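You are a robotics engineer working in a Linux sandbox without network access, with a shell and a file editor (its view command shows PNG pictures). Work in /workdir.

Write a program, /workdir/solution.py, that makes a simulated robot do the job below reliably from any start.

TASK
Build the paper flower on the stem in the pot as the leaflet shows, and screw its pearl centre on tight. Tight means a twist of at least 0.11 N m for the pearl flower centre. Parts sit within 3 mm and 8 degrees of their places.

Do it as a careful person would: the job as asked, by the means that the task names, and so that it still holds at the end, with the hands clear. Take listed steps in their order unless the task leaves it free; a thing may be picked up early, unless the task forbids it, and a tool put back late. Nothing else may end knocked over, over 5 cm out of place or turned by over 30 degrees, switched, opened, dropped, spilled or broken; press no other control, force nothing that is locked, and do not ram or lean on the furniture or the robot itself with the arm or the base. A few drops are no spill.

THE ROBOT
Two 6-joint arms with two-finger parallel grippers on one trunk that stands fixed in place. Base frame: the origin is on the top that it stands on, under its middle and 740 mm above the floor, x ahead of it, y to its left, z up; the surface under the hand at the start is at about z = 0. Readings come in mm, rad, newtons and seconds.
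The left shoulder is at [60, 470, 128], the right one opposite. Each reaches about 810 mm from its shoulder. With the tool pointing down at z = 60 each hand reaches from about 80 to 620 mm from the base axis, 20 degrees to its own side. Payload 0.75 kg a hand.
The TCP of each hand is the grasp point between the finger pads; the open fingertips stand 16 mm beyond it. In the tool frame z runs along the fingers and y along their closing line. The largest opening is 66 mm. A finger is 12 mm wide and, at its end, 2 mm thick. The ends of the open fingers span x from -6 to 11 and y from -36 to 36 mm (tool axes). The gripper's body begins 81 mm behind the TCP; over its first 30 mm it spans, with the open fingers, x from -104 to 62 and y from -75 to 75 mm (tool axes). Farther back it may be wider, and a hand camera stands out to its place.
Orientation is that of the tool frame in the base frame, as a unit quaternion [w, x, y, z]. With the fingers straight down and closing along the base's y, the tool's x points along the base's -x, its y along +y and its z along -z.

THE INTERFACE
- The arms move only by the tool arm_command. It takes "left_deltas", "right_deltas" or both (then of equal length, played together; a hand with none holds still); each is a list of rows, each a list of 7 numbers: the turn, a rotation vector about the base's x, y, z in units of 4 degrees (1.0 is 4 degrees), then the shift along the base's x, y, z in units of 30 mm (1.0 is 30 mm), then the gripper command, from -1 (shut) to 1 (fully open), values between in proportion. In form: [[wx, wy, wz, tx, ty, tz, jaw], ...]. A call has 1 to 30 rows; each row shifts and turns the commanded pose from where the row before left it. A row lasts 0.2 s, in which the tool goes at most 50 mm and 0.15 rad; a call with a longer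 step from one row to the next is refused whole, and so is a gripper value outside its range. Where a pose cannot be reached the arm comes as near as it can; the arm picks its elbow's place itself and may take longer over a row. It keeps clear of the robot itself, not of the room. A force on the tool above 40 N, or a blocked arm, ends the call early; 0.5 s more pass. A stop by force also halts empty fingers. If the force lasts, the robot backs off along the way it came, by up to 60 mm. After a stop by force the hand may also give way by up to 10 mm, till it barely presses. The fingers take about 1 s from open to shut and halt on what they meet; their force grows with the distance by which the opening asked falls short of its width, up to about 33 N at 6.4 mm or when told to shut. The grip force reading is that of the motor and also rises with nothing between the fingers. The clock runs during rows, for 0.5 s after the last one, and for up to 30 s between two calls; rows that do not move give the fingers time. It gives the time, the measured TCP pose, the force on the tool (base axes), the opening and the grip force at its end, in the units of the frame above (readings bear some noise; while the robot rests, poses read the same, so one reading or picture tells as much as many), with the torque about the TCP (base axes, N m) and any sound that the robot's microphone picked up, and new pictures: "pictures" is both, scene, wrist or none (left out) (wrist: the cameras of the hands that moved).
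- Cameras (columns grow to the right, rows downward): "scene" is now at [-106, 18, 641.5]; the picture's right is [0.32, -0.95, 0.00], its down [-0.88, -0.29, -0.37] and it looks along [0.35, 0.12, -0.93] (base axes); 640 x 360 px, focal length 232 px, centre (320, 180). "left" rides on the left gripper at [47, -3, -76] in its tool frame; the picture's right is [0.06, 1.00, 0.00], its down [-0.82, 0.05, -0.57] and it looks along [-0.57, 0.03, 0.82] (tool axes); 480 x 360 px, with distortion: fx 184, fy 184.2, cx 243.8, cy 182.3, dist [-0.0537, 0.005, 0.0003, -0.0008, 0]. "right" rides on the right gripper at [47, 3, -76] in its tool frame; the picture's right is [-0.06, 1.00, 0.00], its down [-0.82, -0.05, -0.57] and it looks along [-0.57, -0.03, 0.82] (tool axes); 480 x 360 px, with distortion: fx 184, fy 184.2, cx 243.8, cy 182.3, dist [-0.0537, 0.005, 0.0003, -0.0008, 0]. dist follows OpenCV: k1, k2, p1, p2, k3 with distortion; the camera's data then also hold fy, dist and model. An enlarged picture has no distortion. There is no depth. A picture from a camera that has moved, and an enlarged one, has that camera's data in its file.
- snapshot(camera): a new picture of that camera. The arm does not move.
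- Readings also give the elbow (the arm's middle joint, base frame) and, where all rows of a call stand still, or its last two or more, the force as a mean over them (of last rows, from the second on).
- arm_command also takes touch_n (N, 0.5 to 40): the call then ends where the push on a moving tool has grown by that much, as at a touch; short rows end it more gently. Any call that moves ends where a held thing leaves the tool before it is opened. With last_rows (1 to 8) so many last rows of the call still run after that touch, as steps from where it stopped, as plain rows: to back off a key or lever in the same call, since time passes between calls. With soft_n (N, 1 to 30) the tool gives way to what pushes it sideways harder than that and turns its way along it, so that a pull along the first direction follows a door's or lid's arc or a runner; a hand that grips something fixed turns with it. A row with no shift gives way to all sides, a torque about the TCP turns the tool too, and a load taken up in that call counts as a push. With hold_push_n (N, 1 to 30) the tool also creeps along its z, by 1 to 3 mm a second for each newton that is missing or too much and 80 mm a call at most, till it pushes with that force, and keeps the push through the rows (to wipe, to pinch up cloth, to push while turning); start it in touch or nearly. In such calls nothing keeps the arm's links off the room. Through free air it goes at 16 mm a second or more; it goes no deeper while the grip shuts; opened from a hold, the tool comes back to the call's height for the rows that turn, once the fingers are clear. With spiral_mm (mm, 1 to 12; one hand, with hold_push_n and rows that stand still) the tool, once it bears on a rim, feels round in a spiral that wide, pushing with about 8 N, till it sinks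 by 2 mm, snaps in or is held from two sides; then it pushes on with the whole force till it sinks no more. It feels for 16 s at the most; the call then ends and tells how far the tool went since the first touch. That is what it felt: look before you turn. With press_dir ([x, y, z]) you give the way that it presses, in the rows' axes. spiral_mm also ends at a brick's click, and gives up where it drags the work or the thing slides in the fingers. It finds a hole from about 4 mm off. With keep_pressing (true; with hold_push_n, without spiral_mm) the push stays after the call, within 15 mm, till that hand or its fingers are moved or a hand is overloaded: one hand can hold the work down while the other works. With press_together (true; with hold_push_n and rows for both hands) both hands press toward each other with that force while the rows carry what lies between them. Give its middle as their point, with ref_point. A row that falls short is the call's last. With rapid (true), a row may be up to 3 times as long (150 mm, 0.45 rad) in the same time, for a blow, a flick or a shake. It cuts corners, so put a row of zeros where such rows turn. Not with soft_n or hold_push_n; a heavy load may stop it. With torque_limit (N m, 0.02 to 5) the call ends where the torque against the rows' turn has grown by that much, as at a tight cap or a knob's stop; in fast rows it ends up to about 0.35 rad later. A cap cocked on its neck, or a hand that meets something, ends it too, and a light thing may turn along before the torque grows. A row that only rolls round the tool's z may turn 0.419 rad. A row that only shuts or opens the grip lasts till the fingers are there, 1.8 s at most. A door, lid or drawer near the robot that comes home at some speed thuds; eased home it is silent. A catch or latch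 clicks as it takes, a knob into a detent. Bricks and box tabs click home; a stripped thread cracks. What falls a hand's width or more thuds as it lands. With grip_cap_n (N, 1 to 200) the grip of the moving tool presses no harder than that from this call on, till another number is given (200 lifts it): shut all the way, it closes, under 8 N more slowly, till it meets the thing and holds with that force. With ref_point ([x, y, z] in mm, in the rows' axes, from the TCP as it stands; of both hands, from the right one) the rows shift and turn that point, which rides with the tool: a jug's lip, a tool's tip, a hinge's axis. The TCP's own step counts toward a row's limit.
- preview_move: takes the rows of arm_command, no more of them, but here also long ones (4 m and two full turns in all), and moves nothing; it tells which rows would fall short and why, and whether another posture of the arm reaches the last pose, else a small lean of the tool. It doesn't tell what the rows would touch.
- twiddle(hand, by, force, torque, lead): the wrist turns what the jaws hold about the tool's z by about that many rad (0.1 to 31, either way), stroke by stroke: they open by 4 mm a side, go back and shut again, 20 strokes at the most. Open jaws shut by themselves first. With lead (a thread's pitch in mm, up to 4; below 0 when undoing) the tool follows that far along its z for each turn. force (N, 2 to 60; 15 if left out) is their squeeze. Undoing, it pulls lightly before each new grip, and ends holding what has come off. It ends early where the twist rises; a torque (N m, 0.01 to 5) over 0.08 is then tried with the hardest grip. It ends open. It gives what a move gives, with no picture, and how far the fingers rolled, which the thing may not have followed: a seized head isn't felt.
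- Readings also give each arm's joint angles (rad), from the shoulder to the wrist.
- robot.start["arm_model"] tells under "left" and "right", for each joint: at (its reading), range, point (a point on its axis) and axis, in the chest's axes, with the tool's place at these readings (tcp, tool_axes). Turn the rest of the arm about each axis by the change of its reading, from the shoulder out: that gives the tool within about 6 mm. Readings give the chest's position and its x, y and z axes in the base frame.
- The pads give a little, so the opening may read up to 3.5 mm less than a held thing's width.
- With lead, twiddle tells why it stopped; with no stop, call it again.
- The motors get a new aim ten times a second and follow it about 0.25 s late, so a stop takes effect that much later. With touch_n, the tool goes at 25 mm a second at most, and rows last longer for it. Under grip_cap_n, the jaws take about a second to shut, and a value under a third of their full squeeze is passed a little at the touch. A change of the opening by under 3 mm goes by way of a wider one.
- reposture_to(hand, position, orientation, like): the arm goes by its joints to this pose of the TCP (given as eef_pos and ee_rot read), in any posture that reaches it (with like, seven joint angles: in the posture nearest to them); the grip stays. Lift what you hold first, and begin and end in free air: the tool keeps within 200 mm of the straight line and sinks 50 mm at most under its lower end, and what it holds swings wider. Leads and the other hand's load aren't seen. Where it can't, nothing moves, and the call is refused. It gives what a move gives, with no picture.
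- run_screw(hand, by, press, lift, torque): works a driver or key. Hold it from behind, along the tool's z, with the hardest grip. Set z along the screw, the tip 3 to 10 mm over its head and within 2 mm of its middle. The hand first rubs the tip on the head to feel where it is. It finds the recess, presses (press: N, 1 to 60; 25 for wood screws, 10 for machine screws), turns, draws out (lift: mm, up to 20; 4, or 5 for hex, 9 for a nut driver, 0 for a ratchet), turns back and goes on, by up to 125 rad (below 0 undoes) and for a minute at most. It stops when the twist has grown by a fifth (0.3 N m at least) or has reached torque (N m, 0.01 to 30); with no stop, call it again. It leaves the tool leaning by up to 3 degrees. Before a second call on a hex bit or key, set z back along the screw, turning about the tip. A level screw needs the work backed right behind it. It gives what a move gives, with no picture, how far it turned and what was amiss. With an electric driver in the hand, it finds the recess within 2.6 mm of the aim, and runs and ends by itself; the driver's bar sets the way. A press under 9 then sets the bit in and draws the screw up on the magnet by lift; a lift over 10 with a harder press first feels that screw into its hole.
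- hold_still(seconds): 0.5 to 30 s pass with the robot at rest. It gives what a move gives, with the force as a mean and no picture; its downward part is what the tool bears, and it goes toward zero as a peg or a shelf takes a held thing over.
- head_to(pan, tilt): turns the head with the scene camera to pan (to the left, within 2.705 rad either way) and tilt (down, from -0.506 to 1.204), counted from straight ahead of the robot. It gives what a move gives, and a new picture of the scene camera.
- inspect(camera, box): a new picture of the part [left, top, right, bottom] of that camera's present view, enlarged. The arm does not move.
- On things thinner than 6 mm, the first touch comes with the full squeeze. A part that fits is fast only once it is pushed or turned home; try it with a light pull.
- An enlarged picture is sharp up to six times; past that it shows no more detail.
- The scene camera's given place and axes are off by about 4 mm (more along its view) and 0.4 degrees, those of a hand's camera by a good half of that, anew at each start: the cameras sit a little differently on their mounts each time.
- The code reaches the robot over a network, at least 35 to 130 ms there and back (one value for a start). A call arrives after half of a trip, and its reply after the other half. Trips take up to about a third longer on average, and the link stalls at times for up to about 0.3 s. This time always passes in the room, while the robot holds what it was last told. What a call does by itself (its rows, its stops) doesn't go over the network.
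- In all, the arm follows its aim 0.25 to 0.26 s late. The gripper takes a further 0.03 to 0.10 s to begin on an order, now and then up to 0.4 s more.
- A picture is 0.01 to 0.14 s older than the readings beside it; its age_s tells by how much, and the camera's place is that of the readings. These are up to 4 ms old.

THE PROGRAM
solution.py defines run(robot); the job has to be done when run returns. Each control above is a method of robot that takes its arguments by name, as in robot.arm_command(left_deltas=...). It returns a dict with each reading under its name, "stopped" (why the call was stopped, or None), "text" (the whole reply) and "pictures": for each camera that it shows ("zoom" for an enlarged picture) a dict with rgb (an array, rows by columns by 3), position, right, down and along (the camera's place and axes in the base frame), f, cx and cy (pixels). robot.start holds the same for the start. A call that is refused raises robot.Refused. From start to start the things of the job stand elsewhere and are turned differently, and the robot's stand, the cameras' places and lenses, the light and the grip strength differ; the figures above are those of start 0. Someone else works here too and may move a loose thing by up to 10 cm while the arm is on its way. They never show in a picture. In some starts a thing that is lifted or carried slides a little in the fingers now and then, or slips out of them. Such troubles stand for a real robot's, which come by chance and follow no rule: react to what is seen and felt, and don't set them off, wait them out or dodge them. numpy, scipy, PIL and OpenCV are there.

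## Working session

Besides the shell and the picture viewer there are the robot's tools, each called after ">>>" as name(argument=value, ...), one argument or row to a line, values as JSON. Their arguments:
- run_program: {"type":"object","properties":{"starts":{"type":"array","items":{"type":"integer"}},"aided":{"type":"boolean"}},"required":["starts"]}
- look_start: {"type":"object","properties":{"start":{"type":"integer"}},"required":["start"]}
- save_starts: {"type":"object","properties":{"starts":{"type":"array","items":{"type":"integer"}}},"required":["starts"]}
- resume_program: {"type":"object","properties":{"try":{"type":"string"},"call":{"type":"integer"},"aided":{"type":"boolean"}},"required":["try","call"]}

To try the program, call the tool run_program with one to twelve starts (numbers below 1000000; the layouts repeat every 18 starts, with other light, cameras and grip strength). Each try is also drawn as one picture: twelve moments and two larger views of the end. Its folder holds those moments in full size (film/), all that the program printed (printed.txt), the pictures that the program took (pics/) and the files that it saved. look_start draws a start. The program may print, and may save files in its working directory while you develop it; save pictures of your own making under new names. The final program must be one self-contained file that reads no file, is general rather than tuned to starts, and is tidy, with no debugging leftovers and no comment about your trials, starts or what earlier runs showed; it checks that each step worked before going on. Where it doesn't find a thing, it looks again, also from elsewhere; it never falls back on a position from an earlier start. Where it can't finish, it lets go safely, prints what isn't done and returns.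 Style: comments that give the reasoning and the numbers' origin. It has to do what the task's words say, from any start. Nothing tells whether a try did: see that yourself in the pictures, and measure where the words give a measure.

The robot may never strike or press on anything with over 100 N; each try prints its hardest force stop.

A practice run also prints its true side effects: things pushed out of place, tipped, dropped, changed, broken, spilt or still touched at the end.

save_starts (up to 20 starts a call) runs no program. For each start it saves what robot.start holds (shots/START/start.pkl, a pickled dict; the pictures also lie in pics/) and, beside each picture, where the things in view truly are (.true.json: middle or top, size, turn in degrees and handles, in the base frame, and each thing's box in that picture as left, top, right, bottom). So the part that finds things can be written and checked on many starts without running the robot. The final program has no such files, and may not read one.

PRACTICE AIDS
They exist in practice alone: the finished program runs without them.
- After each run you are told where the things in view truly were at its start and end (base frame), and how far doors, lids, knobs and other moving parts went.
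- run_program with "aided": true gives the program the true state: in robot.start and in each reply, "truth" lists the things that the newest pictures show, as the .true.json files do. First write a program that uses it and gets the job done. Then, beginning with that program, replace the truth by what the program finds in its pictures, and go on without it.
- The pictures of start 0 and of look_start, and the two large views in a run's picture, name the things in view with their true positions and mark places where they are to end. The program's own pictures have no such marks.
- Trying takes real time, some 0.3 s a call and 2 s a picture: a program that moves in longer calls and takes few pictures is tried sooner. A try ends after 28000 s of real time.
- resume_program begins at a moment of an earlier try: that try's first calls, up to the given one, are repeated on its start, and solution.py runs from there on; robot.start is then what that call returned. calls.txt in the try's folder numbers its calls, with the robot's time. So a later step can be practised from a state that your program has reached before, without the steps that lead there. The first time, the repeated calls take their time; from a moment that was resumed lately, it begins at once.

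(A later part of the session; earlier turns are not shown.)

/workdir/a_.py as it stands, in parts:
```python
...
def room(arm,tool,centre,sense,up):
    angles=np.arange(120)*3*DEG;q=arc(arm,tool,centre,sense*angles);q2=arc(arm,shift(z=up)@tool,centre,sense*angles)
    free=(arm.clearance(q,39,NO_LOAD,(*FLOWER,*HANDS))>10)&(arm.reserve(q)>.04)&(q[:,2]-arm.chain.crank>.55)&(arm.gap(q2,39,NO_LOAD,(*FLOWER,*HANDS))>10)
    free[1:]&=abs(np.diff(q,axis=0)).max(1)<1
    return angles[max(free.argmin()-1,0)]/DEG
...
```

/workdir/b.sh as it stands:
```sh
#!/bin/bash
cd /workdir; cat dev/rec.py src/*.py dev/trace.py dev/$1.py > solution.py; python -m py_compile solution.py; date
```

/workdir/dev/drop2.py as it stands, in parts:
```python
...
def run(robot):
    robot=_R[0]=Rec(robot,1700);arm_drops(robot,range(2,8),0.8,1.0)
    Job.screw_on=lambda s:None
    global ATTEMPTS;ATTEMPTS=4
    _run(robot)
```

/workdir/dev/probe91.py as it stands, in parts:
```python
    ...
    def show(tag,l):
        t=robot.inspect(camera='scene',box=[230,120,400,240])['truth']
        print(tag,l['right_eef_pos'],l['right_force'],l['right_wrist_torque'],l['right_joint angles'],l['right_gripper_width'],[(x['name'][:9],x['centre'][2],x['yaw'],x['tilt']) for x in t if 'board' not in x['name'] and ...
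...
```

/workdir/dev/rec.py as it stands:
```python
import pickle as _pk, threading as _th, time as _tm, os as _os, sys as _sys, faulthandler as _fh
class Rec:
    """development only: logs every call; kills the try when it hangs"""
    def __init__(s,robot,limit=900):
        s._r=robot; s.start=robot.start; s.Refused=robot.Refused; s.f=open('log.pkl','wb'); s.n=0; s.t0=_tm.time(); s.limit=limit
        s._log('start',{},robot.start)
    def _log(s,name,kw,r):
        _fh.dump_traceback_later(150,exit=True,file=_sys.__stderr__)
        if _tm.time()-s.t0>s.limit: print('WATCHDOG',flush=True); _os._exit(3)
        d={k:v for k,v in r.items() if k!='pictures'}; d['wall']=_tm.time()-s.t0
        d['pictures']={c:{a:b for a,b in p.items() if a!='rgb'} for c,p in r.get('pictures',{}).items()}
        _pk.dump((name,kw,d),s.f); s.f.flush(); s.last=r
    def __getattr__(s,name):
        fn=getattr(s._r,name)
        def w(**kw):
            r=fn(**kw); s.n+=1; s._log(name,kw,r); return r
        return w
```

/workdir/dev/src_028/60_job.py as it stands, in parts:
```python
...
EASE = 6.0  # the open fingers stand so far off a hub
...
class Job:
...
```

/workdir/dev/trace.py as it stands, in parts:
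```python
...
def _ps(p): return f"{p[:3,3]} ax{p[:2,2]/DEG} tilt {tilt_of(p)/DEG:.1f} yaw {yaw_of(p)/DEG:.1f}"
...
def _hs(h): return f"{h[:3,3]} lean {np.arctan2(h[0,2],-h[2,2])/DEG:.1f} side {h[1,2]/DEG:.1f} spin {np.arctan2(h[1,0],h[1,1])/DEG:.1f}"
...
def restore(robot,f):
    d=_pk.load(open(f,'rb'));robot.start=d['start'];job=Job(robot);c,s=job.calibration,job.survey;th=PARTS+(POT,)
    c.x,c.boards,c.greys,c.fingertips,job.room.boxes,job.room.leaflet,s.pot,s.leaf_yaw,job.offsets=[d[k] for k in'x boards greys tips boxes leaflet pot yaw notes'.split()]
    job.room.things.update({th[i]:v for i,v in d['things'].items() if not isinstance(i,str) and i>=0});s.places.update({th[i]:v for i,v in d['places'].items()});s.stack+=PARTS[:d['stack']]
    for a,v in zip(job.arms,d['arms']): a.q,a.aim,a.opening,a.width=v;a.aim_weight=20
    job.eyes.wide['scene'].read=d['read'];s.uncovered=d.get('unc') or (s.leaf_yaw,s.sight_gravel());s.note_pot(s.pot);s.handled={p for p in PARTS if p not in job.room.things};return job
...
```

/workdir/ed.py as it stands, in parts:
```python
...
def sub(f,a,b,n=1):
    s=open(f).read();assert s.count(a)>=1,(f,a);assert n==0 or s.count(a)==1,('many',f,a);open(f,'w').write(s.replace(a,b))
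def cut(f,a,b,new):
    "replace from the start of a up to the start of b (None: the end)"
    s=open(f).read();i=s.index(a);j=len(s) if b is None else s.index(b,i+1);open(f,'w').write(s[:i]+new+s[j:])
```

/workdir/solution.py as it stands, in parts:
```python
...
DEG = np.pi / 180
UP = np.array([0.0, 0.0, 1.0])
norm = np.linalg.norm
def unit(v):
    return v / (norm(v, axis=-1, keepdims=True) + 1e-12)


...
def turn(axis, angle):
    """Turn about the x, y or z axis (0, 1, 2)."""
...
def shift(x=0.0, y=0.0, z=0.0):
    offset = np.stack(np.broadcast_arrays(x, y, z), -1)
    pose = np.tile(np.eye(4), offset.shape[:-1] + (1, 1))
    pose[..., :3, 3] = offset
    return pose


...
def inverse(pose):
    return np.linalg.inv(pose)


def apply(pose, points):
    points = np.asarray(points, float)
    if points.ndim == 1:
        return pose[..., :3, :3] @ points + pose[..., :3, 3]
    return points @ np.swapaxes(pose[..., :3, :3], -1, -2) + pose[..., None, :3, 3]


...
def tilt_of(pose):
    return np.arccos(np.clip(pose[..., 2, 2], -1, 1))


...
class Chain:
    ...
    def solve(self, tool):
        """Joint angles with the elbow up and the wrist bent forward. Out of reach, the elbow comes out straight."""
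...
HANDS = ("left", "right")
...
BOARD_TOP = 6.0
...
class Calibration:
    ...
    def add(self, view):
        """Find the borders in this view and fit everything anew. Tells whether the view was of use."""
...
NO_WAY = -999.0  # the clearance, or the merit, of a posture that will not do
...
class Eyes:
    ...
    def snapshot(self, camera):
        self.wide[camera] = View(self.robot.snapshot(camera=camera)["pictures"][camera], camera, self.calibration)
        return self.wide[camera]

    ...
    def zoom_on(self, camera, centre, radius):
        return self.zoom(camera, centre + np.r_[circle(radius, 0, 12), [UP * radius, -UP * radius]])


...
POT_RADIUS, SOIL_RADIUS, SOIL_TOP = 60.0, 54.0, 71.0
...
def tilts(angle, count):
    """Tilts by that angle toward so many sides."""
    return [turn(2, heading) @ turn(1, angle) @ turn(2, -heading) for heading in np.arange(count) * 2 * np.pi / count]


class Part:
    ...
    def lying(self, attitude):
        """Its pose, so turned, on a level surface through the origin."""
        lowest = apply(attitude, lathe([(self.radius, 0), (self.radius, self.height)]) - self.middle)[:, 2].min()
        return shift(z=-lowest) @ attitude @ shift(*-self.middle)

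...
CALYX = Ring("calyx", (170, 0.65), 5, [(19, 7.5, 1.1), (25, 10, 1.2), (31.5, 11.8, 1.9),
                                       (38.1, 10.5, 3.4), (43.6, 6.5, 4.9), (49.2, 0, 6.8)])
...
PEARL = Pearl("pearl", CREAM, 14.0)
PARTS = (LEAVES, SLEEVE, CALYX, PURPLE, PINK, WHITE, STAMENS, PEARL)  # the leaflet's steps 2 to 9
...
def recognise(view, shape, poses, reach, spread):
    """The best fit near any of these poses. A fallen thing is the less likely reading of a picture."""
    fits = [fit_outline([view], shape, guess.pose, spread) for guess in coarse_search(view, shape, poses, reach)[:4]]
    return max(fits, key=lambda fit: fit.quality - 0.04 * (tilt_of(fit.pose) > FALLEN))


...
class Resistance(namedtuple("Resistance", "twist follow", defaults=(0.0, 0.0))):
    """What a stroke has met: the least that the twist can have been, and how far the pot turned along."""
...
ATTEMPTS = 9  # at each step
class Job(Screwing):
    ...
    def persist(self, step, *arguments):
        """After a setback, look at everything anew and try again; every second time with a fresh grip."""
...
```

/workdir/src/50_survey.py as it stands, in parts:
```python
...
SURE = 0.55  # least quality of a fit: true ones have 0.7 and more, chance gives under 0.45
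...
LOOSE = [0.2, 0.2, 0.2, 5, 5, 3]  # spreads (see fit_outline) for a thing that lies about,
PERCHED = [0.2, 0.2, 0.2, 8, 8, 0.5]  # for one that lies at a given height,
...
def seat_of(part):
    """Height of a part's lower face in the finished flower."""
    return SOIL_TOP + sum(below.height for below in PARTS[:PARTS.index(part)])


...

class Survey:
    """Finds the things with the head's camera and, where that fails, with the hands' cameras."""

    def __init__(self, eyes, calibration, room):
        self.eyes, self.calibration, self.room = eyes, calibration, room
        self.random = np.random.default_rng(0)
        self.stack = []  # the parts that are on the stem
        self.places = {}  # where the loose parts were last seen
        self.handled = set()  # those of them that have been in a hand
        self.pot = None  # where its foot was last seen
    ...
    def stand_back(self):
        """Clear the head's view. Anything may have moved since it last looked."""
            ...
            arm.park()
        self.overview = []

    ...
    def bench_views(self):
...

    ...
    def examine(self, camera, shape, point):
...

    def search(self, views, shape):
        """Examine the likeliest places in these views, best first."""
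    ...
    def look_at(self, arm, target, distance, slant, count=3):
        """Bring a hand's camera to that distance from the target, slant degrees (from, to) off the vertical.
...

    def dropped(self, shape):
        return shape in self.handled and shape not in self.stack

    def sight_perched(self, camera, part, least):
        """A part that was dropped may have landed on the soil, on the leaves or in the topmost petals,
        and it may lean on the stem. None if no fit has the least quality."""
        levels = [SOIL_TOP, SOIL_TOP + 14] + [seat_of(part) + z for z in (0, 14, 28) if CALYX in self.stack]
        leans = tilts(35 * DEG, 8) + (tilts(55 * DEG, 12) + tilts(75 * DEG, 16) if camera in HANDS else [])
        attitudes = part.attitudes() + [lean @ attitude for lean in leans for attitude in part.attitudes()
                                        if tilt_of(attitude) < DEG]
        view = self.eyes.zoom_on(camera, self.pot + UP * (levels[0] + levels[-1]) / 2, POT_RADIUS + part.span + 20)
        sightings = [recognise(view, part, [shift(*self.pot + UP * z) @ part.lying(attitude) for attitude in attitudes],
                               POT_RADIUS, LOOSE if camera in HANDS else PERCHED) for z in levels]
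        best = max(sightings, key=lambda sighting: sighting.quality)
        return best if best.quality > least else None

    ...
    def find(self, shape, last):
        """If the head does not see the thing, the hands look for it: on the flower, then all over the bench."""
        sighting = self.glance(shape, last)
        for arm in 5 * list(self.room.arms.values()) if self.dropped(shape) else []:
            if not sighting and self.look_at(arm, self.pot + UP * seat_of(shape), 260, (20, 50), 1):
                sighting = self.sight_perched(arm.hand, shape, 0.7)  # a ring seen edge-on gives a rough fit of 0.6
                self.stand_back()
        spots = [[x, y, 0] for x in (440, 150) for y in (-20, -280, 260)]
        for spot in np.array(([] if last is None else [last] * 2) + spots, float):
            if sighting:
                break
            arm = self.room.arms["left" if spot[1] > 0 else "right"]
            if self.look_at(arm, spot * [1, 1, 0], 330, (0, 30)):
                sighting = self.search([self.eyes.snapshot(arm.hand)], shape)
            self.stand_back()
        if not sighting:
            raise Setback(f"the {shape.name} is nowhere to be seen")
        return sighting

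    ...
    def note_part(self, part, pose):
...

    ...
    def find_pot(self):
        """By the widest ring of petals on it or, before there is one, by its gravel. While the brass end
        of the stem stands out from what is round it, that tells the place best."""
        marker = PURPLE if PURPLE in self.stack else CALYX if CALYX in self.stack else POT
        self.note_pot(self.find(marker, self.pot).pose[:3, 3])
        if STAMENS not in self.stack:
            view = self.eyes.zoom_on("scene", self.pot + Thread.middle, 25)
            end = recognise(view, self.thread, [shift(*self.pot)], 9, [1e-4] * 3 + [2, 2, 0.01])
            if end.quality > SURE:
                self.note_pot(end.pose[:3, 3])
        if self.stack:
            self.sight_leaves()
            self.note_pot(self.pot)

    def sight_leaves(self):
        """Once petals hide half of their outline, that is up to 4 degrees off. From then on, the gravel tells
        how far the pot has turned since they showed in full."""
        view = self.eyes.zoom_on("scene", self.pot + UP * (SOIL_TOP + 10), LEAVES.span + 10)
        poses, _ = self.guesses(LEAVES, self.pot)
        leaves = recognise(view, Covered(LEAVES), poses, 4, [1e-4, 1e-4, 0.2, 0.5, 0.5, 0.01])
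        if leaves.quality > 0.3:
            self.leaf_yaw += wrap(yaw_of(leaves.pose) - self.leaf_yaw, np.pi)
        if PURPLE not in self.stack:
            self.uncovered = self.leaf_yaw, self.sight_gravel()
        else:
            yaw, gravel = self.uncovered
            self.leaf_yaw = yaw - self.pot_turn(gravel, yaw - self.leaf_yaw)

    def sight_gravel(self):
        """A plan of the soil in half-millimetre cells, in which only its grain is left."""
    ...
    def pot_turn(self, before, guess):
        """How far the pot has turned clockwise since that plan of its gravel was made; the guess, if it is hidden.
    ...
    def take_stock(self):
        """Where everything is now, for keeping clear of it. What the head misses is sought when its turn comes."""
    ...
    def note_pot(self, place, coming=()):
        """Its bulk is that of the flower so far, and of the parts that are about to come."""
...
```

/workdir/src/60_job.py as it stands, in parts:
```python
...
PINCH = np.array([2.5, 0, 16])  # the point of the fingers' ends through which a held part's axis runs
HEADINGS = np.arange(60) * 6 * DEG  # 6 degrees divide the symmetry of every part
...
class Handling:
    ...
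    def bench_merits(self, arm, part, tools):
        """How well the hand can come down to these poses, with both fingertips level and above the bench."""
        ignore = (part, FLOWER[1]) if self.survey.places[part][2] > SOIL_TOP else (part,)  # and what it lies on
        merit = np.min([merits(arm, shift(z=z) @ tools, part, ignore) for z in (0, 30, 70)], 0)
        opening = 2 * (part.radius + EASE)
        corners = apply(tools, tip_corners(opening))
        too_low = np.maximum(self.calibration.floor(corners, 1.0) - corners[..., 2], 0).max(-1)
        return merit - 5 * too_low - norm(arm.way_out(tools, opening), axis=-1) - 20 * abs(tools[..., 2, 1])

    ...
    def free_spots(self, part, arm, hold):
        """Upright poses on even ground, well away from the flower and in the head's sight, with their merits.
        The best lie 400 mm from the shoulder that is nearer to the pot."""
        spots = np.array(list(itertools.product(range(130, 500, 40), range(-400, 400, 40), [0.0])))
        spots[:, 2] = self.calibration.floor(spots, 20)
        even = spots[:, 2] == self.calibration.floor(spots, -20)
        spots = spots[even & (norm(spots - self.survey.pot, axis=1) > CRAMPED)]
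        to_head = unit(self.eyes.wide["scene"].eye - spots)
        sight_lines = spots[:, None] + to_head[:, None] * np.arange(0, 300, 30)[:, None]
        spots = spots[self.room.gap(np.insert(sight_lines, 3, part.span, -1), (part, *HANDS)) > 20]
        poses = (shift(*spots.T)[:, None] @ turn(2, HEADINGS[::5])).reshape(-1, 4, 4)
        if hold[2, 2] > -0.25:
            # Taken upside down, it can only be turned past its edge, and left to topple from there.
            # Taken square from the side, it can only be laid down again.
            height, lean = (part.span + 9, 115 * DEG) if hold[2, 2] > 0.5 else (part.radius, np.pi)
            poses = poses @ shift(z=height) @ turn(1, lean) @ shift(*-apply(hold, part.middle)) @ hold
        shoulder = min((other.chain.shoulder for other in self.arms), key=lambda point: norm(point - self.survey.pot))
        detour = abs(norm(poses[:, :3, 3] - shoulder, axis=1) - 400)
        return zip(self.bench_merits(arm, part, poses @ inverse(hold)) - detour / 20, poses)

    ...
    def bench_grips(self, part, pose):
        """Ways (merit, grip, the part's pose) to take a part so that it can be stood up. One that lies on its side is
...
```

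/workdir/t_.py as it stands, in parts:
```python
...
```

View /workdir/m1.png

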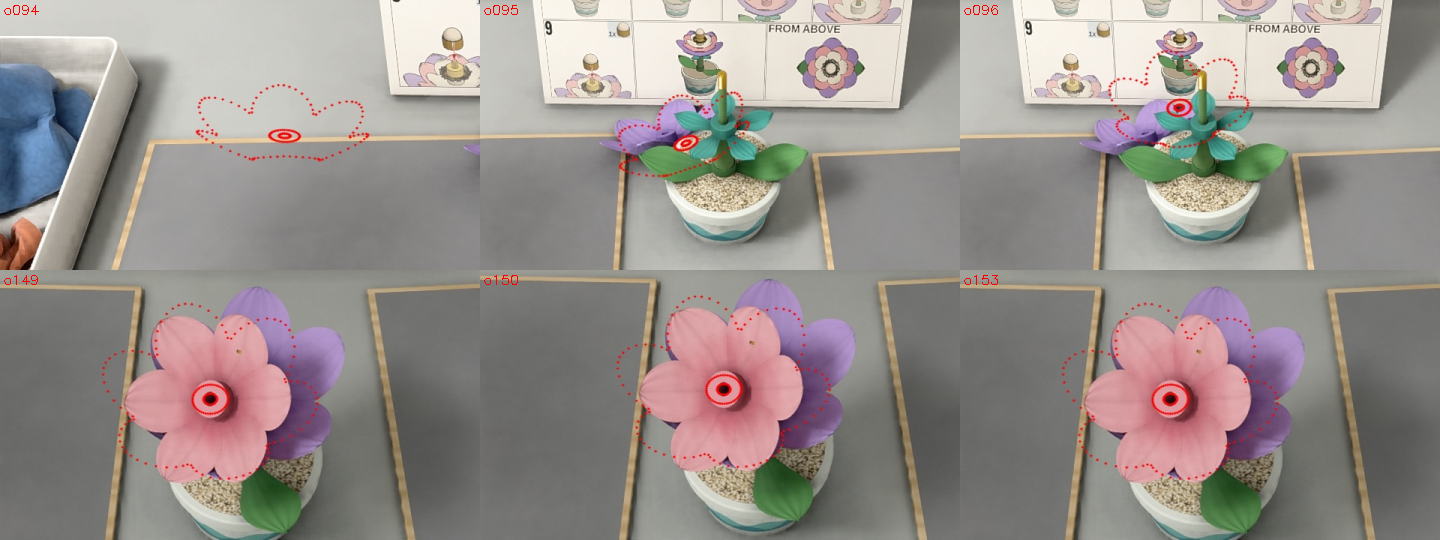

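```bash
cd /workdir && cat > e_.py <<'EOF'
from ed import *
f='src/50_survey.py'
cut(f,"    def sight_perched(self, camera, part, least):","        spots = [[x, y, 0] for x in (440, 150)",'''    def sight_perched(self, camera, part):
        """A part that was dropped may lean on the pot, or have landed on the soil, on the leaves or in the topmost
        petals. There it may lean on the stem, so steeply that only a hand's camera can make it out."""
        levels = [SOIL_TOP, SOIL_TOP + 14] + [seat_of(part) + z for z in (0, 14, 28) if CALYX in self.stack]
        leans, spread = tilts(35 * DEG, 8), PERCHED
        if camera in HANDS:
            levels, leans, spread = [BOARD_TOP] + levels, leans + tilts(55 * DEG, 12) + tilts(75 * DEG, 16), LOOSE
        attitudes = part.attitudes() + [lean @ attitude for lean in leans for attitude in part.attitudes()
                                        if tilt_of(attitude) < DEG]
        view = self.eyes.zoom_on(camera, self.pot + UP * (levels[0] + levels[-1]) / 2, POT_RADIUS + part.span + 20)
        sightings = [recognise(view, part, [shift(*self.pot + UP * z) @ part.lying(attitude) for attitude in attitudes],
                               POT_RADIUS + part.span * (z < SOIL_TOP), spread) for z in levels]
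        return max(sightings, key=lambda sighting: sighting.quality)

    def sight_from_two_sides(self, part):
        """The head and the hands look at the flower till two of their pictures agree on where a dropped part is."""
        sightings = [self.sight_perched("scene", part)]
        for arm in 5 * list(self.room.arms.values()):
            if self.look_at(arm, self.pot + UP * seat_of(part), 260, (20, 50), 1):
                sightings.append(self.sight_perched(arm.hand, part))
                self.stand_back()
            good = [each for each in sightings if each.quality > 0.6]  # so much a rough fit of a ring's edge can have
            for pair in itertools.combinations(sorted(good, key=lambda each: -each.quality), 2):
                sighting = crossing(part, *pair)
                if sighting:
                    return sighting
        return None

    def glance(self, shape, last):
        """The head looks where the thing last was, then all over the bench, and on the flower."""
        sighting = last is not None and self.examine("scene", shape, last) or self.search(self.bench_views(), shape)
        if self.may_have_fallen(shape):
            perched = self.sight_perched("scene", shape)
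            if perched.quality > (sighting.quality if sighting else SURE):
                return perched
        return sighting

    def find(self, shape, last):
        """If the head does not see the thing on the bench, the hands look for it: on the flower, then all round."""
        sighting = self.glance(shape, last)
        if self.may_have_fallen(shape) and not (sighting and apply(sighting.pose, shape.middle)[2] < SOIL_TOP):
            sighting = self.sight_from_two_sides(shape)
''')
sub(f,"def dropped(self, shape):","def may_have_fallen(self, shape):")
sub(f,'''class Survey:
''','''def crossing(part, first, second):
    """One picture hardly tells how far off a thing is. This is the first sighting, moved along its line of sight to
    where that crosses the second's. None if they cross at under 24 degrees, or miss by more than the cameras err."""
    middles = [apply(each.pose, part.middle) for each in (first, second)]
    ray, other = unit(np.array(middles) - [first.view.eye, second.view.eye])
    normal = np.cross(ray, other)
    if norm(normal) < 0.4:
        return None
    along, _, miss = np.linalg.solve(np.c_[ray, other, unit(normal)], middles[1] - middles[0])
    return first._replace(pose=shift(*along * ray) @ first.pose) if abs(miss) < 10 and abs(along) < 45 else None


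class Survey:
''')
sub(f,'''        self.note_pot(self.find(marker, self.pot).pose[:3, 3])
''','''        try:
            self.note_pot(self.find(marker, self.pot).pose[:3, 3])
        except Setback:  # a dropped ring may cover it, while the leaves show that the pot has not moved
            if not (self.stack and self.sight_leaves()):
                raise
''')
sub(f,'''        """Once petals hide half of their outline, that is up to 4 degrees off. From then on, the gravel tells
        how far the pot has turned since they showed in full."""''','''        """Note which way they point, and tell whether they show. Once petals hide half of their outline, that is up
        to 4 degrees off. From then on, the gravel tells how far the pot has turned since they showed in full."""''')
sub(f,'''        if leaves.quality > 0.3:
            self.leaf_yaw +=''','''        shown = leaves.quality > 0.3
        if shown:
            self.leaf_yaw +=''')
sub(f,'''            self.leaf_yaw = yaw - self.pot_turn(gravel, yaw - self.leaf_yaw)
''','''            self.leaf_yaw = yaw - self.pot_turn(gravel, yaw - self.leaf_yaw)
        return shown
''')
f='src/60_job.py'
sub(f,'''        """How well the hand can come down to these poses, with both fingertips level and above the bench."""''',
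'''        """How well the hand can come down to these poses, with both fingertips level and above the bench.
        If it leans by more than 66 degrees, its wrist no longer steers the fingertips sideways."""''')
sub(f,'''        opening = 2 * (part.radius + EASE)
        corners''','''        merit = np.where(tools[..., 2, 2] < -0.4, merit, NO_WAY)
        opening = 2 * (part.radius + EASE)
        corners''')
sub(f,'''            # Taken square from the side, it can only be laid down again.
''','''            # Taken square from the side, it can only be laid down again, so that a leaning hand can take it.
''')
sub(f,'''        poses = (shift(*spots.T)[:, None] @ turn(2, HEADINGS[::5])).reshape(-1, 4, 4)
''','''        poses, holds = (shift(*spots.T)[:, None] @ turn(2, HEADINGS[::5])).reshape(-1, 4, 4), [hold]
''')
sub(f,''' @ shift(*-apply(hold, part.middle)) @ hold
''',''' @ shift(*-apply(hold, part.middle)) @ hold
            if hold[2, 2] <= 0.5:
                holds.append(shift(*PINCH) @ turn(1, -45 * DEG) @ shift(*-PINCH) @ hold)
''')
sub(f,'''        return zip(self.bench_merits(arm, part, poses @ inverse(hold)) - detour / 20, poses)''',
'''        merit = np.min([self.bench_merits(arm, part, poses @ inverse(each)) for each in holds], 0)
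        return zip(merit - detour / 20, poses)''')
EOF
./py e_.py; awk 'length>120' src/*.py; cat > t2_.py <<'EOF'
from t_ import *
from t_ import _hs,_ps
job=restore(types.SimpleNamespace(Refused=OSError),'runs/081_start4/state_d71.pkl')
pose=shift(173.8,232.9,13)@turn(2,np.arctan2(-18.4,54.3))@turn(1,np.pi/2);job.survey.note_part(PEARL,pose)
g=[g for m,g,_ in job.bench_grips(PEARL,pose) if m>-500][0]
m,pose=max(job.free_spots(PEARL,*g),key=lambda s:s[0]);print(m,_ps(pose));job.survey.note_part(PEARL,pose)
for m,g,_ in job.bench_grips(PEARL,pose):
    if m>-500: print(g.arm.hand,_hs(g.hold),round(m),round(max((s[0] for s in job.free_spots(PEARL,*g)),default=NO_WAY)))
EOF
./py t2_.py
cat > dev/perch2.py <<'EOF'
import glob as _gl
def _all(job):
    job.eyes.snapshot('scene')
    return '; '.join(f"{t['name'].split()[0][:4]}{t['name'].split()[1][:2]}{t['centre']} y{t.get('yaw')} t{t.get('tilt')}" for t in _R[0].last.get('truth',[]) if t['name'].split()[0] in('large','pink','small','yellow','pearl'))
def run(robot):
    robot=_R[0]=Rec(robot,420);job=restore(robot,'/workdir/runs/'+STATE)
    part=PARTS[len(job.survey.stack)];job.survey.handled.add(part)
    global ATTEMPTS;ATTEMPTS=3;Job.screw_on=lambda s:Resistance()
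    try: job.survey.take_stock();job.persist(job.put_on,part)
    except Setback as e: print('gave up',e)
    print(_all(job))
EOF
./b.sh perch2; echo "STATE='081_start15/state_d51.pkl'" >> solution.py
```

```text
2.304217194224586 [324.1 156.6  19.5] ax[49.6 28.6] tilt 90.0 yaw 30.0
left [10.  0. 11.] lean -90.0 side 0.0 spin 0.0 -26 2
left [ 8.5  0.  14.4] lean -60.0 side 0.0 spin 0.0 33 -1005
left [ 6.9  0.  15.4] lean -45.0 side 0.0 spin 0.0 18 -2
left [-0.7  0.  15.6] lean 35.0 side 0.0 spin 180.0 23 4
left [-2.2  0.  15.2] lean 48.0 side 0.0 spin 180.0 28 -1001
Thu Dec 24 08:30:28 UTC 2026
```

```bash
cd /workdir && sed -i 's/Rec(robot,1700);arm_drops(robot,range(2,8),0.8,1.0)/Rec(robot,1500);arm_drops(robot,range(3,8),0.8,1.0)/; s/ATTEMPTS=4/ATTEMPTS=6/; s/Job.screw_on=lambda s:None/Job.screw_on=lambda s:Resistance()/' dev/drop2.py && ./b.sh drop2
```

```text
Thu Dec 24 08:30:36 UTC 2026
```

>>> run_program(
  starts=[1,4,6,8,12,14,15,10],
  aided=true,
)

```text
start 1: the program ran to its end; ended at 1992 s after 1120 calls; force stops 0; side effects: none; picture: runs/082_start1/film.png
truly, at the start (base frame, mm): weighted flower pot middle [238.0, -17.0, 99.0], turned -1.0 degrees; green paper leaf pair middle [452.0, -240.0, 18.0], turned -68.0 degrees; green stem sleeve middle [473.0, 9.0, 23.0], turned 54.0 degrees; teal paper calyx middle [300.0, -328.0, 12.0], turned 83.0 degrees; large purple petal ring middle [490.0, 313.0, 21.0], turned 32.0 degrees; pink petal ring middle [263.0, 135.0, 18.0], turned -114.0 degrees; small white petal ring middle [141.0, -229.0, 7.0], turned 82.0 degrees; yellow stamen ring middle [416.0, -50.0, 6.0], turned -86.0 degrees; pearl flower centre middle [107.0, -97.0, 12.0], turned 26.0 degrees; leaf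 board middle [343.0, -235.0, 3.0], turned -90.0 degrees; petal board middle [346.0, 256.0, 3.0], turned -93.0 degrees; flower leaflet middle [624.0, -20.0, 133.0], turned -91.0 degrees; orange t-shirt middle [297.0, 537.0, 40.0], its own corners (two of the hem, then the upper outer ends) [[378.0, 557.0, 11.0], [298.0, 570.0, 6.0], [224.0, 604.0, 6.0], [329.0, 459.0, 11.0]], the middle of its top edge [217.0, 499.0, 16.0], 19% lying open
truly, at the end (base frame, mm): weighted flower pot middle [293.0, -25.0, 99.0], turned -2.0 degrees; green paper leaf pair middle [292.0, -25.0, 82.0], turned 37.0 degrees; large purple petal ring middle [293.0, -25.0, 154.0], turned -111.0 degrees; pink petal ring middle [292.0, -25.0, 164.0], turned 157.0 degrees; small white petal ring middle [295.0, -26.0, 172.0], turned -33.0 degrees; yellow stamen ring middle [293.0, -25.0, 183.0], turned 79.0 degrees; pearl flower centre middle [257.0, -55.0, 173.0], turned 19.0 degrees; orange t-shirt middle [297.0, 537.0, 40.0], its own corners (two of the hem, then the upper outer ends) [[378.0, 557.0, 11.0], [298.0, 570.0, 6.0], [224.0, 604.0, 6.0], [329.0, 459.0, 11.0]], the middle of its top edge [217.0, 499.0, 16.0], 19% lying open; t-shirt tray middle [383.0, 543.0, 23.0], turned -90.0 degrees; blue t-shirt middle [467.0, 549.0, 34.0], its own corners (two of the hem, then the upper outer ends) [[514.0, 572.0, 6.0], [501.0, 512.0, 5.0], [479.0, 470.0, 5.0], [436.0, 579.0, 5.0]], the middle of its top edge [480.0, 493.0, 33.0], 19% lying open; petal board middle [346.0, 256.0, 3.0], turned -93.0 degrees; leaf board middle [343.0, -235.0, 3.0], turned -90.0 degrees
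Setback: dropped on purpose.
Setback: dropped on purpose.
Setback: dropped on purpose.
Setback: dropped on purpose.
Setback: dropped on purpose.
Setback: the pearl is nowhere to be seen.
Setback: the pearl is nowhere to be seen.
Setback: the pearl is nowhere to be seen.
Setback: the pearl is nowhere to be seen.
Setback: the pearl is nowhere to be seen.
Giving up: 6 attempts have failed.
Not done: the pearl is not on the stem.
Not done: the pearl is not screwed tight.

start 4: the program ran to its end; ended at 372 s after 296 calls; force stops 0; side effects: none; picture: runs/082_start4/film.png
truly, at the start (base frame, mm): weighted flower pot middle [266.0, -13.0, 99.0], turned -176.0 degrees; green paper leaf pair middle [427.0, -214.0, 18.0], turned 65.0 degrees; green stem sleeve middle [398.0, -23.0, 23.0], turned -47.0 degrees; teal paper calyx middle [151.0, -312.0, 8.0], turned 91.0 degrees; large purple petal ring middle [406.0, 331.0, 21.0], turned 92.0 degrees; pink petal ring middle [245.0, 330.0, 18.0], turned -88.0 degrees; small white petal ring middle [304.0, -293.0, 13.0], turned 156.0 degrees; yellow stamen ring middle [203.0, 215.0, 11.0], turned -26.0 degrees; pearl flower centre middle [137.0, -19.0, 12.0], turned 3.0 degrees; leaf board middle [324.0, -263.0, 3.0], turned -89.0 degrees; petal board middle [349.0, 264.0, 3.0], turned -88.0 degrees; flower leaflet middle [623.0, -27.0, 133.0], turned -93.0 degrees
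truly, at the end (base frame, mm): weighted flower pot middle [266.0, -13.0, 99.0], turned -176.0 degrees; green paper leaf pair middle [265.0, -13.0, 82.0], turned 155.0 degrees; green stem sleeve middle [265.0, -13.0, 105.0], turned 174.0 degrees; teal paper calyx middle [269.0, -12.0, 133.0], turned 22.0 degrees; large purple petal ring middle [394.0, 70.0, 17.0], turned -126.0 degrees; pink petal ring middle [245.0, 330.0, 18.0], turned -88.0 degrees; small white petal ring middle [304.0, -293.0, 13.0], turned 156.0 degrees; yellow stamen ring middle [203.0, 215.0, 11.0], turned -26.0 degrees; pearl flower centre middle [137.0, -19.0, 12.0], turned 3.0 degrees; orange t-shirt middle [297.0, 537.0, 40.0], its own corners (two of the hem, then the upper outer ends) [[378.0, 557.0, 11.0], [298.0, 570.0, 6.0], [224.0, 604.0, 6.0], [329.0, 459.0, 11.0]], the middle of its top edge [217.0, 499.0, 16.0], 19% lying open; t-shirt tray middle [383.0, 543.0, 23.0], turned -90.0 degrees; blue t-shirt middle [467.0, 549.0, 34.0], its own corners (two of the hem, then the upper outer ends) [[514.0, 572.0, 6.0], [501.0, 512.0, 5.0], [479.0, 470.0, 5.0], [436.0, 579.0, 5.0]], the middle of its top edge [480.0, 493.0, 33.0], 19% lying open; leaf board middle [324.0, -263.0, 3.0], turned -89.0 degrees; petal board middle [349.0, 264.0, 3.0], turned -88.0 degrees
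Setback: dropped on purpose.
Setback: no hand can take the purple ring as it lies.
Setback: no hand can take the purple ring as it lies.
Setback: no hand can take the purple ring as it lies.
Setback: no hand can take the purple ring as it lies.
Setback: no hand can take the purple ring as it lies.
Giving up: 6 attempts have failed.
Not done: the purple ring is not on the stem.
Not done: the pink ring is not on the stem.
Not done: the white ring is not on the stem.
Not done: the stamen ring is not on the stem.
Not done: the pearl is not on the stem.
Not done: the pearl is not screwed tight.

start 6: the program ran to its end; ended at 746 s after 368 calls; force stops 5, the hardest at 40 N; side effects: none; picture: runs/082_start6/film.png
truly, at the start (base frame, mm): weighted flower pot middle [384.0, 8.0, 99.0], turned -170.0 degrees; green paper leaf pair middle [399.0, -147.0, 18.0], turned 154.0 degrees; green stem sleeve middle [347.0, 133.0, 29.0], turned -174.0 degrees; teal paper calyx middle [353.0, -292.0, 12.0], turned 148.0 degrees; large purple petal ring middle [482.0, 340.0, 21.0], turned -70.0 degrees; pink petal ring middle [187.0, 279.0, 16.0], turned 59.0 degrees; small white petal ring middle [213.0, -89.0, 10.0], turned 14.0 degrees; yellow stamen ring middle [157.0, 33.0, 6.0], turned 54.0 degrees; pearl flower centre middle [448.0, -281.0, 18.0], turned -73.0 degrees; leaf board middle [324.0, -229.0, 3.0], turned -87.0 degrees; petal board middle [341.0, 267.0, 3.0], turned -88.0 degrees; flower leaflet middle [630.0, 11.0, 133.0], turned -91.0 degrees
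truly, at the end (base frame, mm): weighted flower pot middle [384.0, 8.0, 99.0], turned -170.0 degrees; green paper leaf pair middle [384.0, 8.0, 82.0], turned 103.0 degrees; green stem sleeve middle [384.0, 8.0, 105.0], turned -153.0 degrees; teal paper calyx middle [387.0, 6.0, 133.0], turned -22.0 degrees; large purple petal ring middle [477.0, 32.0, 42.0], turned 102.0 degrees; pink petal ring middle [187.0, 279.0, 16.0], turned 59.0 degrees; small white petal ring middle [213.0, -89.0, 10.0], turned 14.0 degrees; yellow stamen ring middle [157.0, 33.0, 6.0], turned 54.0 degrees; pearl flower centre middle [448.0, -281.0, 18.0], turned -73.0 degrees; leaf board middle [325.0, -229.0, 3.0], turned -87.0 degrees; petal board middle [341.0, 267.0, 3.0], turned -88.0 degrees; blue t-shirt middle [467.0, 549.0, 34.0], its own corners (two of the hem, then the upper outer ends) [[514.0, 572.0, 6.0], [501.0, 512.0, 5.0], [480.0, 470.0, 5.0], [436.0, 579.0, 5.0]], the middle of its top edge [480.0, 493.0, 33.0], 19% lying open; flower leaflet middle [630.0, 11.0, 133.0], turned -91.0 degrees
Setback: dropped on purpose.
Setback: the purple ring is nowhere to be seen.
Setback: the left arm does not get to its goal.
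Setback: the left arm was stopped: it cannot go that far.
Setback: the left arm was stopped: stopped in row 5 (left hand): the force on the tool passed its limit at 40 N (the readings are from after the stop); the commanded pose is now the measured one.
Setback: the left arm was stopped: stopped in row 6 (left hand): the force on the tool passed its limit at 40 N (the readings are from after the stop); the commanded pose is now the measured one.
Giving up: 6 attempts have failed.
Not done: the purple ring is not on the stem.
Not done: the pink ring is not on the stem.
Not done: the white ring is not on the stem.
Not done: the stamen ring is not on the stem.
Not done: the pearl is not on the stem.
Not done: the pearl is not screwed tight.
The hands are not clear yet: the left arm was stopped: stopped in row 5 (left hand): the force on the tool passed its limit at 40 N (the readings are from after the stop); the commanded pose is now the measured one.
The hands are not clear yet: the left arm was stopped: stopped in row 4 (left hand): the force on the tool passed its limit at 40 N (the readings are from after the stop); the commanded pose is now the measured one.
The hands are not clear yet: the left arm was stopped: stopped in row 4 (left hand): the force on the tool passed its limit at 40 N (the readings are from after the stop); the commanded pose is now the measured one.

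start 8: the program did not end by itself; ended at 1891 s after 1108 calls; force stops 0; side effects: none; picture: runs/082_start8/film.png
truly, at the start (base frame, mm): weighted flower pot middle [371.0, -6.0, 99.0], turned 41.0 degrees; green paper leaf pair middle [447.0, -328.0, 18.0], turned -156.0 degrees; green stem sleeve middle [148.0, 44.0, 23.0], turned 166.0 degrees; teal paper calyx middle [290.0, -414.0, 9.0], turned -13.0 degrees; large purple petal ring middle [380.0, 274.0, 21.0], turned 14.0 degrees; pink petal ring middle [52.0, 125.0, 12.0], turned -89.0 degrees; small white petal ring middle [194.0, -51.0, 7.0], turned -87.0 degrees; yellow stamen ring middle [250.0, 316.0, 12.0], turned -147.0 degrees; pearl flower centre middle [63.0, -244.0, 12.0], turned -178.0 degrees; leaf board middle [318.0, -266.0, 3.0], turned -88.0 degrees; petal board middle [350.0, 253.0, 3.0], turned -89.0 degrees; flower leaflet middle [627.0, -6.0, 133.0], turned -88.0 degrees
truly, at the end (base frame, mm): weighted flower pot middle [372.0, -6.0, 99.0], turned 41.0 degrees; green paper leaf pair middle [371.0, -6.0, 82.0], turned 93.0 degrees; green stem sleeve middle [371.0, -6.0, 104.0], turned 10.0 degrees; teal paper calyx middle [371.0, -2.0, 133.0], turned 112.0 degrees; large purple petal ring middle [372.0, -5.0, 154.0], turned -60.0 degrees; pink petal ring middle [371.0, -7.0, 164.0], turned -148.0 degrees; small white petal ring middle [374.0, -7.0, 172.0], turned -12.0 degrees; yellow stamen ring middle [372.0, -6.0, 182.0], turned 52.0 degrees; pearl flower centre middle [345.0, -48.0, 173.0], turned -21.0 degrees; orange t-shirt middle [297.0, 537.0, 40.0], its own corners (two of the hem, then the upper outer ends) [[378.0, 557.0, 11.0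], [298.0, 570.0, 6.0], [224.0, 604.0, 6.0], [329.0, 459.0, 11.0]], the middle of its top edge [217.0, 499.0, 16.0], 19% lying open; t-shirt tray middle [383.0, 543.0, 23.0], turned -90.0 degrees; blue t-shirt middle [467.0, 549.0, 34.0], its own corners (two of the hem, then the upper outer ends) [[514.0, 572.0, 6.0], [501.0, 512.0, 5.0], [479.0, 470.0, 5.0], [436.0, 579.0, 5.0]], the middle of its top edge [480.0, 493.0, 33.0], 19% lying open; leaf board middle [318.0, -266.0, 3.0], turned -88.0 degrees; petal board middle [350.0, 253.0, 3.0], turned -89.0 degrees
Setback: dropped on purpose.
Setback: dropped on purpose.
Setback: dropped on purpose.
Setback: dropped on purpose.
Setback: dropped on purpose.
Setback: the pearl is nowhere to be seen.
Setback: the pearl is nowhere to be seen.
Setback: the pearl is nowhere to be seen.
WATCHDOG

start 12: the program ran to its end; ended at 1089 s after 793 calls; force stops 0; side effects: none; picture: runs/082_start12/film.png
truly, at the start (base frame, mm): weighted flower pot middle [266.0, 9.0, 99.0], turned -91.0 degrees; green paper leaf pair middle [416.0, -126.0, 18.0], turned 27.0 degrees; green stem sleeve middle [274.0, 352.0, 29.0], turned -162.0 degrees; teal paper calyx middle [391.0, -366.0, 12.0], turned 32.0 degrees; large purple petal ring middle [366.0, 170.0, 21.0], turned -92.0 degrees; pink petal ring middle [111.0, 240.0, 12.0], turned 166.0 degrees; small white petal ring middle [105.0, -133.0, 7.0], turned 119.0 degrees; yellow stamen ring middle [90.0, 130.0, 6.0], turned -158.0 degrees; pearl flower centre middle [125.0, -364.0, 12.0], turned 15.0 degrees; petal board middle [352.0, 260.0, 3.0], turned -92.0 degrees; leaf board middle [350.0, -244.0, 3.0], turned -87.0 degrees; flower leaflet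 middle [625.0, -2.0, 133.0], turned -91.0 degrees; orange t-shirt middle [297.0, 537.0, 40.0], its own corners (two of the hem, then the upper outer ends) [[378.0, 556.0, 11.0], [298.0, 570.0, 6.0], [224.0, 604.0, 6.0], [329.0, 459.0, 11.0]], the middle of its top edge [217.0, 499.0, 16.0], 19% lying open; t-shirt tray middle [383.0, 543.0, 23.0], turned -90.0 degrees
truly, at the end (base frame, mm): weighted flower pot middle [266.0, 9.0, 99.0], turned -91.0 degrees; green paper leaf pair middle [266.0, 10.0, 82.0], turned 14.0 degrees; large purple petal ring middle [266.0, 8.0, 154.0], turned 44.0 degrees; pink petal ring middle [267.0, 8.0, 162.0], turned -106.0 degrees; small white petal ring middle [269.0, 9.0, 170.0], turned 12.0 degrees; yellow stamen ring middle [266.0, 9.0, 181.0], turned -7.0 degrees; pearl flower centre middle [122.0, -380.0, 12.0], turned 5.0 degrees; orange t-shirt middle [297.0, 537.0, 40.0], its own corners (two of the hem, then the upper outer ends) [[378.0, 556.0, 11.0], [298.0, 570.0, 6.0], [224.0, 604.0, 6.0], [329.0, 459.0, 11.0]], the middle of its top edge [217.0, 499.0, 16.0], 19% lying open; t-shirt tray middle [383.0, 543.0, 23.0], turned -90.0 degrees; blue t-shirt middle [467.0, 549.0, 34.0], its own corners (two of the hem, then the upper outer ends) [[514.0, 572.0, 6.0], [501.0, 512.0, 5.0], [480.0, 470.0, 5.0], [436.0, 579.0, 5.0]], the middle of its top edge [480.0, 493.0, 33.0], 19% lying open; petal board middle [352.0, 260.0, 3.0], turned -92.0 degrees; leaf board middle [350.0, -244.0, 3.0], turned -87.0 degrees
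Setback: dropped on purpose.
Setback: dropped on purpose.
Setback: dropped on purpose.
Setback: dropped on purpose.
Setback: the right arm was stopped: it cannot go that far.
Setback: the pearl is not in the fingers.
Setback: the pearl is not in the fingers.
Setback: no hand can take the pearl as it lies.
Setback: no hand can take the pearl as it lies.
Setback: no hand can take the pearl as it lies.
Giving up: 6 attempts have failed.
Not done: the pearl is not on the stem.
Not done: the pearl is not screwed tight.

start 14: the program ran to its end; ended at 377 s after 325 calls; force stops 0; side effects: none; picture: runs/082_start14/film.png
truly, at the start (base frame, mm): weighted flower pot middle [215.0, -82.0, 99.0], turned -76.0 degrees; green paper leaf pair middle [280.0, -347.0, 18.0], turned 79.0 degrees; green stem sleeve middle [275.0, 79.0, 29.0], turned -22.0 degrees; teal paper calyx middle [55.0, -236.0, 6.0], turned 78.0 degrees; large purple petal ring middle [442.0, 227.0, 21.0], turned 29.0 degrees; pink petal ring middle [199.0, 220.0, 17.0], turned -40.0 degrees; small white petal ring middle [436.0, -78.0, 7.0], turned 153.0 degrees; yellow stamen ring middle [437.0, 82.0, 12.0], turned 27.0 degrees; pearl flower centre middle [406.0, -225.0, 18.0], turned -63.0 degrees; petal board middle [343.0, 165.0, 3.0], turned -90.0 degrees; leaf board middle [346.0, -344.0, 3.0], turned -97.0 degrees; flower leaflet middle [621.0, -116.0, 133.0], turned -90.0 degrees; orange t-shirt middle [297.0, 437.0, 40.0], its own corners (two of the hem, then the upper outer ends) [[378.0, 456.0, 11.0], [298.0, 470.0, 6.0], [224.0, 504.0, 6.0], [329.0, 359.0, 11.0]], the middle of its top edge [217.0, 399.0, 16.0], 19% lying open; t-shirt tray middle [383.0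, 443.0, 23.0], turned -90.0 degrees; blue t-shirt middle [467.0, 449.0, 34.0], its own corners (two of the hem, then the upper outer ends) [[514.0, 472.0, 6.0], [501.0, 412.0, 5.0], [480.0, 370.0, 5.0], [436.0, 479.0, 5.0]], the middle of its top edge [480.0, 393.0, 33.0], 19% lying open
truly, at the end (base frame, mm): weighted flower pot middle [215.0, -82.0, 99.0], turned -76.0 degrees; green paper leaf pair middle [216.0, -83.0, 82.0], turned -126.0 degrees; green stem sleeve middle [216.0, -81.0, 105.0], turned -17.0 degrees; teal paper calyx middle [212.0, -79.0, 133.0], turned 140.0 degrees; large purple petal ring middle [396.0, -63.0, 16.0], turned 90.0 degrees; pink petal ring middle [199.0, 220.0, 18.0], turned -40.0 degrees; small white petal ring middle [436.0, -82.0, 8.0], turned 168.0 degrees; yellow stamen ring middle [437.0, 82.0, 12.0], turned 27.0 degrees; pearl flower centre middle [406.0, -225.0, 18.0], turned -63.0 degrees; orange t-shirt middle [297.0, 437.0, 40.0], its own corners (two of the hem, then the upper outer ends) [[378.0, 456.0, 11.0], [298.0, 470.0, 6.0], [224.0, 504.0, 6.0], [329.0, 359.0, 11.0]], the middle of its top edge [217.0, 399.0, 16.0], 19% lying open; t-shirt tray middle [383.0, 443.0, 23.0], turned -90.0 degrees; leaf board middle [346.0, -344.0, 3.0], turned -97.0 degrees; blue t-shirt middle [467.0, 449.0, 34.0], its own corners (two of the hem, then the upper outer ends) [[514.0, 472.0, 6.0], [501.0, 412.0, 5.0], [480.0, 370.0, 5.0], [436.0, 479.0, 5.0]], the middle of its top edge [480.0, 393.0, 33.0], 19% lying open; petal board middle [343.0, 165.0, 3.0], turned -90.0 degrees
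Setback: dropped on purpose.
Setback: no hand can take the purple ring as it lies.
Setback: no hand can take the purple ring as it lies.
Setback: no hand can take the purple ring as it lies.
Setback: no hand can take the purple ring as it lies.
Setback: no hand can take the purple ring as it lies.
Giving up: 6 attempts have failed.
Not done: the purple ring is not on the stem.
Not done: the pink ring is not on the stem.
Not done: the white ring is not on the stem.
Not done: the stamen ring is not on the stem.
Not done: the pearl is not on the stem.
Not done: the pearl is not screwed tight.

start 15: the program ran to its end; ended at 407 s after 321 calls; force stops 0; side effects: none; picture: runs/082_start15/film.png
truly, at the start (base frame, mm): weighted flower pot middle [372.0, -96.0, 99.0], turned 143.0 degrees; green paper leaf pair middle [439.0, -377.0, 18.0], turned -91.0 degrees; green stem sleeve middle [492.0, -35.0, 23.0], turned -134.0 degrees; teal paper calyx middle [237.0, -422.0, 12.0], turned -144.0 degrees; large purple petal ring middle [447.0, 206.0, 21.0], turned 28.0 degrees; pink petal ring middle [200.0, 84.0, 18.0], turned -117.0 degrees; small white petal ring middle [193.0, -260.0, 12.0], turned -112.0 degrees; yellow stamen ring middle [203.0, 209.0, 12.0], turned -70.0 degrees; pearl flower centre middle [131.0, -63.0, 12.0], turned -42.0 degrees; leaf board middle [343.0, -335.0, 3.0], turned -90.0 degrees; petal board middle [336.0, 161.0, 3.0], turned -93.0 degrees; flower leaflet middle [625.0, -178.0, 133.0], turned -88.0 degrees
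truly, at the end (base frame, mm): weighted flower pot middle [372.0, -96.0, 99.0], turned 143.0 degrees; green paper leaf pair middle [372.0, -96.0, 82.0], turned 94.0 degrees; green stem sleeve middle [373.0, -96.0, 105.0], turned -99.0 degrees; teal paper calyx middle [377.0, -94.0, 133.0], turned 21.0 degrees; large purple petal ring middle [450.0, -21.0, 17.0], turned -47.0 degrees; pink petal ring middle [200.0, 84.0, 18.0], turned -117.0 degrees; small white petal ring middle [193.0, -260.0, 12.0], turned -112.0 degrees; yellow stamen ring middle [203.0, 209.0, 12.0], turned -70.0 degrees; pearl flower centre middle [131.0, -63.0, 12.0], turned -42.0 degrees; orange t-shirt middle [297.0, 437.0, 40.0], its own corners (two of the hem, then the upper outer ends) [[378.0, 456.0, 11.0], [298.0, 470.0, 6.0], [224.0, 504.0, 6.0], [329.0, 359.0, 11.0]], the middle of its top edge [217.0, 399.0, 16.0], 19% lying open; t-shirt tray middle [383.0, 443.0, 23.0], turned -90.0 degrees; leaf board middle [343.0, -335.0, 3.0], turned -90.0 degrees; blue t-shirt middle [467.0, 449.0, 34.0], its own corners (two of the hem, then the upper outer ends) [[514.0, 472.0, 6.0], [501.0, 412.0, 5.0], [480.0, 370.0, 5.0], [436.0, 479.0, 5.0]], the middle of its top edge [480.0, 393.0, 33.0], 19% lying open; petal board middle [336.0, 161.0, 3.0], turned -93.0 degrees
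Setback: dropped on purpose.
Setback: no hand can take the purple ring as it lies.
Setback: no hand can take the purple ring as it lies.
Setback: no hand can take the purple ring as it lies.
Setback: no hand can take the purple ring as it lies.
Setback: no hand can take the purple ring as it lies.
Giving up: 6 attempts have failed.
Not done: the purple ring is not on the stem.
Not done: the pink ring is not on the stem.
Not done: the white ring is not on the stem.
Not done: the stamen ring is not on the stem.
Not done: the pearl is not on the stem.
Not done: the pearl is not screwed tight.

start 10: the program ran to its end; ended at 453 s after 320 calls; force stops 0; side effects: none; picture: runs/082_start10/film.png
truly, at the start (base frame, mm): weighted flower pot middle [284.0, -74.0, 99.0], turned -90.0 degrees; green paper leaf pair middle [470.0, -262.0, 18.0], turned -92.0 degrees; green stem sleeve middle [255.0, 116.0, 29.0], turned -98.0 degrees; teal paper calyx middle [108.0, -185.0, 6.0], turned 53.0 degrees; large purple petal ring middle [422.0, 120.0, 21.0], turned -102.0 degrees; pink petal ring middle [245.0, 258.0, 18.0], turned -39.0 degrees; small white petal ring middle [277.0, -242.0, 13.0], turned 65.0 degrees; yellow stamen ring middle [108.0, -73.0, 6.0], turned -116.0 degrees; pearl flower centre middle [408.0, -107.0, 12.0], turned -122.0 degrees; petal board middle [343.0, 165.0, 3.0], turned -90.0 degrees; leaf board middle [330.0, -352.0, 3.0], turned -92.0 degrees; flower leaflet middle [626.0, -112.0, 133.0], turned -88.0 degrees; orange t-shirt middle [297.0, 437.0, 40.0], its own corners (two of the hem, then the upper outer ends) [[378.0, 456.0, 11.0], [298.0, 470.0, 6.0], [224.0, 504.0, 6.0], [329.0, 359.0, 11.0]],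 the middle of its top edge [217.0, 399.0, 16.0], 19% lying open; t-shirt tray middle [383.0, 443.0, 23.0], turned -90.0 degrees; blue t-shirt middle [467.0, 449.0, 34.0], its own corners (two of the hem, then the upper outer ends) [[514.0, 472.0, 6.0], [501.0, 412.0, 5.0], [480.0, 370.0, 5.0], [436.0, 479.0, 5.0]], the middle of its top edge [480.0, 393.0, 33.0], 19% lying open
truly, at the end (base frame, mm): weighted flower pot middle [284.0, -74.0, 99.0], turned -90.0 degrees; green paper leaf pair middle [283.0, -75.0, 82.0], turned 155.0 degrees; green stem sleeve middle [285.0, -73.0, 105.0], turned 3.0 degrees; teal paper calyx middle [285.0, -78.0, 133.0], turned -68.0 degrees; large purple petal ring middle [357.0, -3.0, 40.0], turned -17.0 degrees; pink petal ring middle [245.0, 258.0, 18.0], turned -39.0 degrees; small white petal ring middle [277.0, -242.0, 13.0], turned 65.0 degrees; yellow stamen ring middle [108.0, -73.0, 6.0], turned -116.0 degrees; pearl flower centre middle [408.0, -107.0, 12.0], turned -122.0 degrees; orange t-shirt middle [297.0, 437.0, 40.0], its own corners (two of the hem, then the upper outer ends) [[378.0, 456.0, 11.0], [298.0, 470.0, 6.0], [224.0, 504.0, 6.0], [329.0, 359.0, 11.0]], the middle of its top edge [217.0, 399.0, 16.0], 19% lying open; t-shirt tray middle [383.0, 443.0, 23.0], turned -90.0 degrees; leaf board middle [330.0, -352.0, 3.0], turned -92.0 degrees; blue t-shirt middle [467.0, 449.0, 34.0], its own corners (two of the hem, then the upper outer ends) [[514.0, 472.0, 6.0], [501.0, 412.0, 5.0], [480.0, 370.0, 5.0], [436.0, 479.0, 5.0]], the middle of its top edge [480.0, 393.0, 33.0], 19% lying open; petal board middle [343.0, 165.0, 3.0], turned -90.0 degrees
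Setback: dropped on purpose.
Setback: the purple ring is not where it was.
Setback: the purple ring is not where it was.
Setback: the purple ring is not where it was.
Setback: the purple ring is not where it was.
Setback: the purple ring is not where it was.
Giving up: 6 attempts have failed.
Not done: the purple ring is not on the stem.
Not done: the pink ring is not on the stem.
Not done: the white ring is not on the stem.
Not done: the stamen ring is not on the stem.
Not done: the pearl is not on the stem.
Not done: the pearl is not screwed tight.
```

```bash
cd /workdir && cat dev/src_final5/*.py > solution.py
```

```text
(no output)
```

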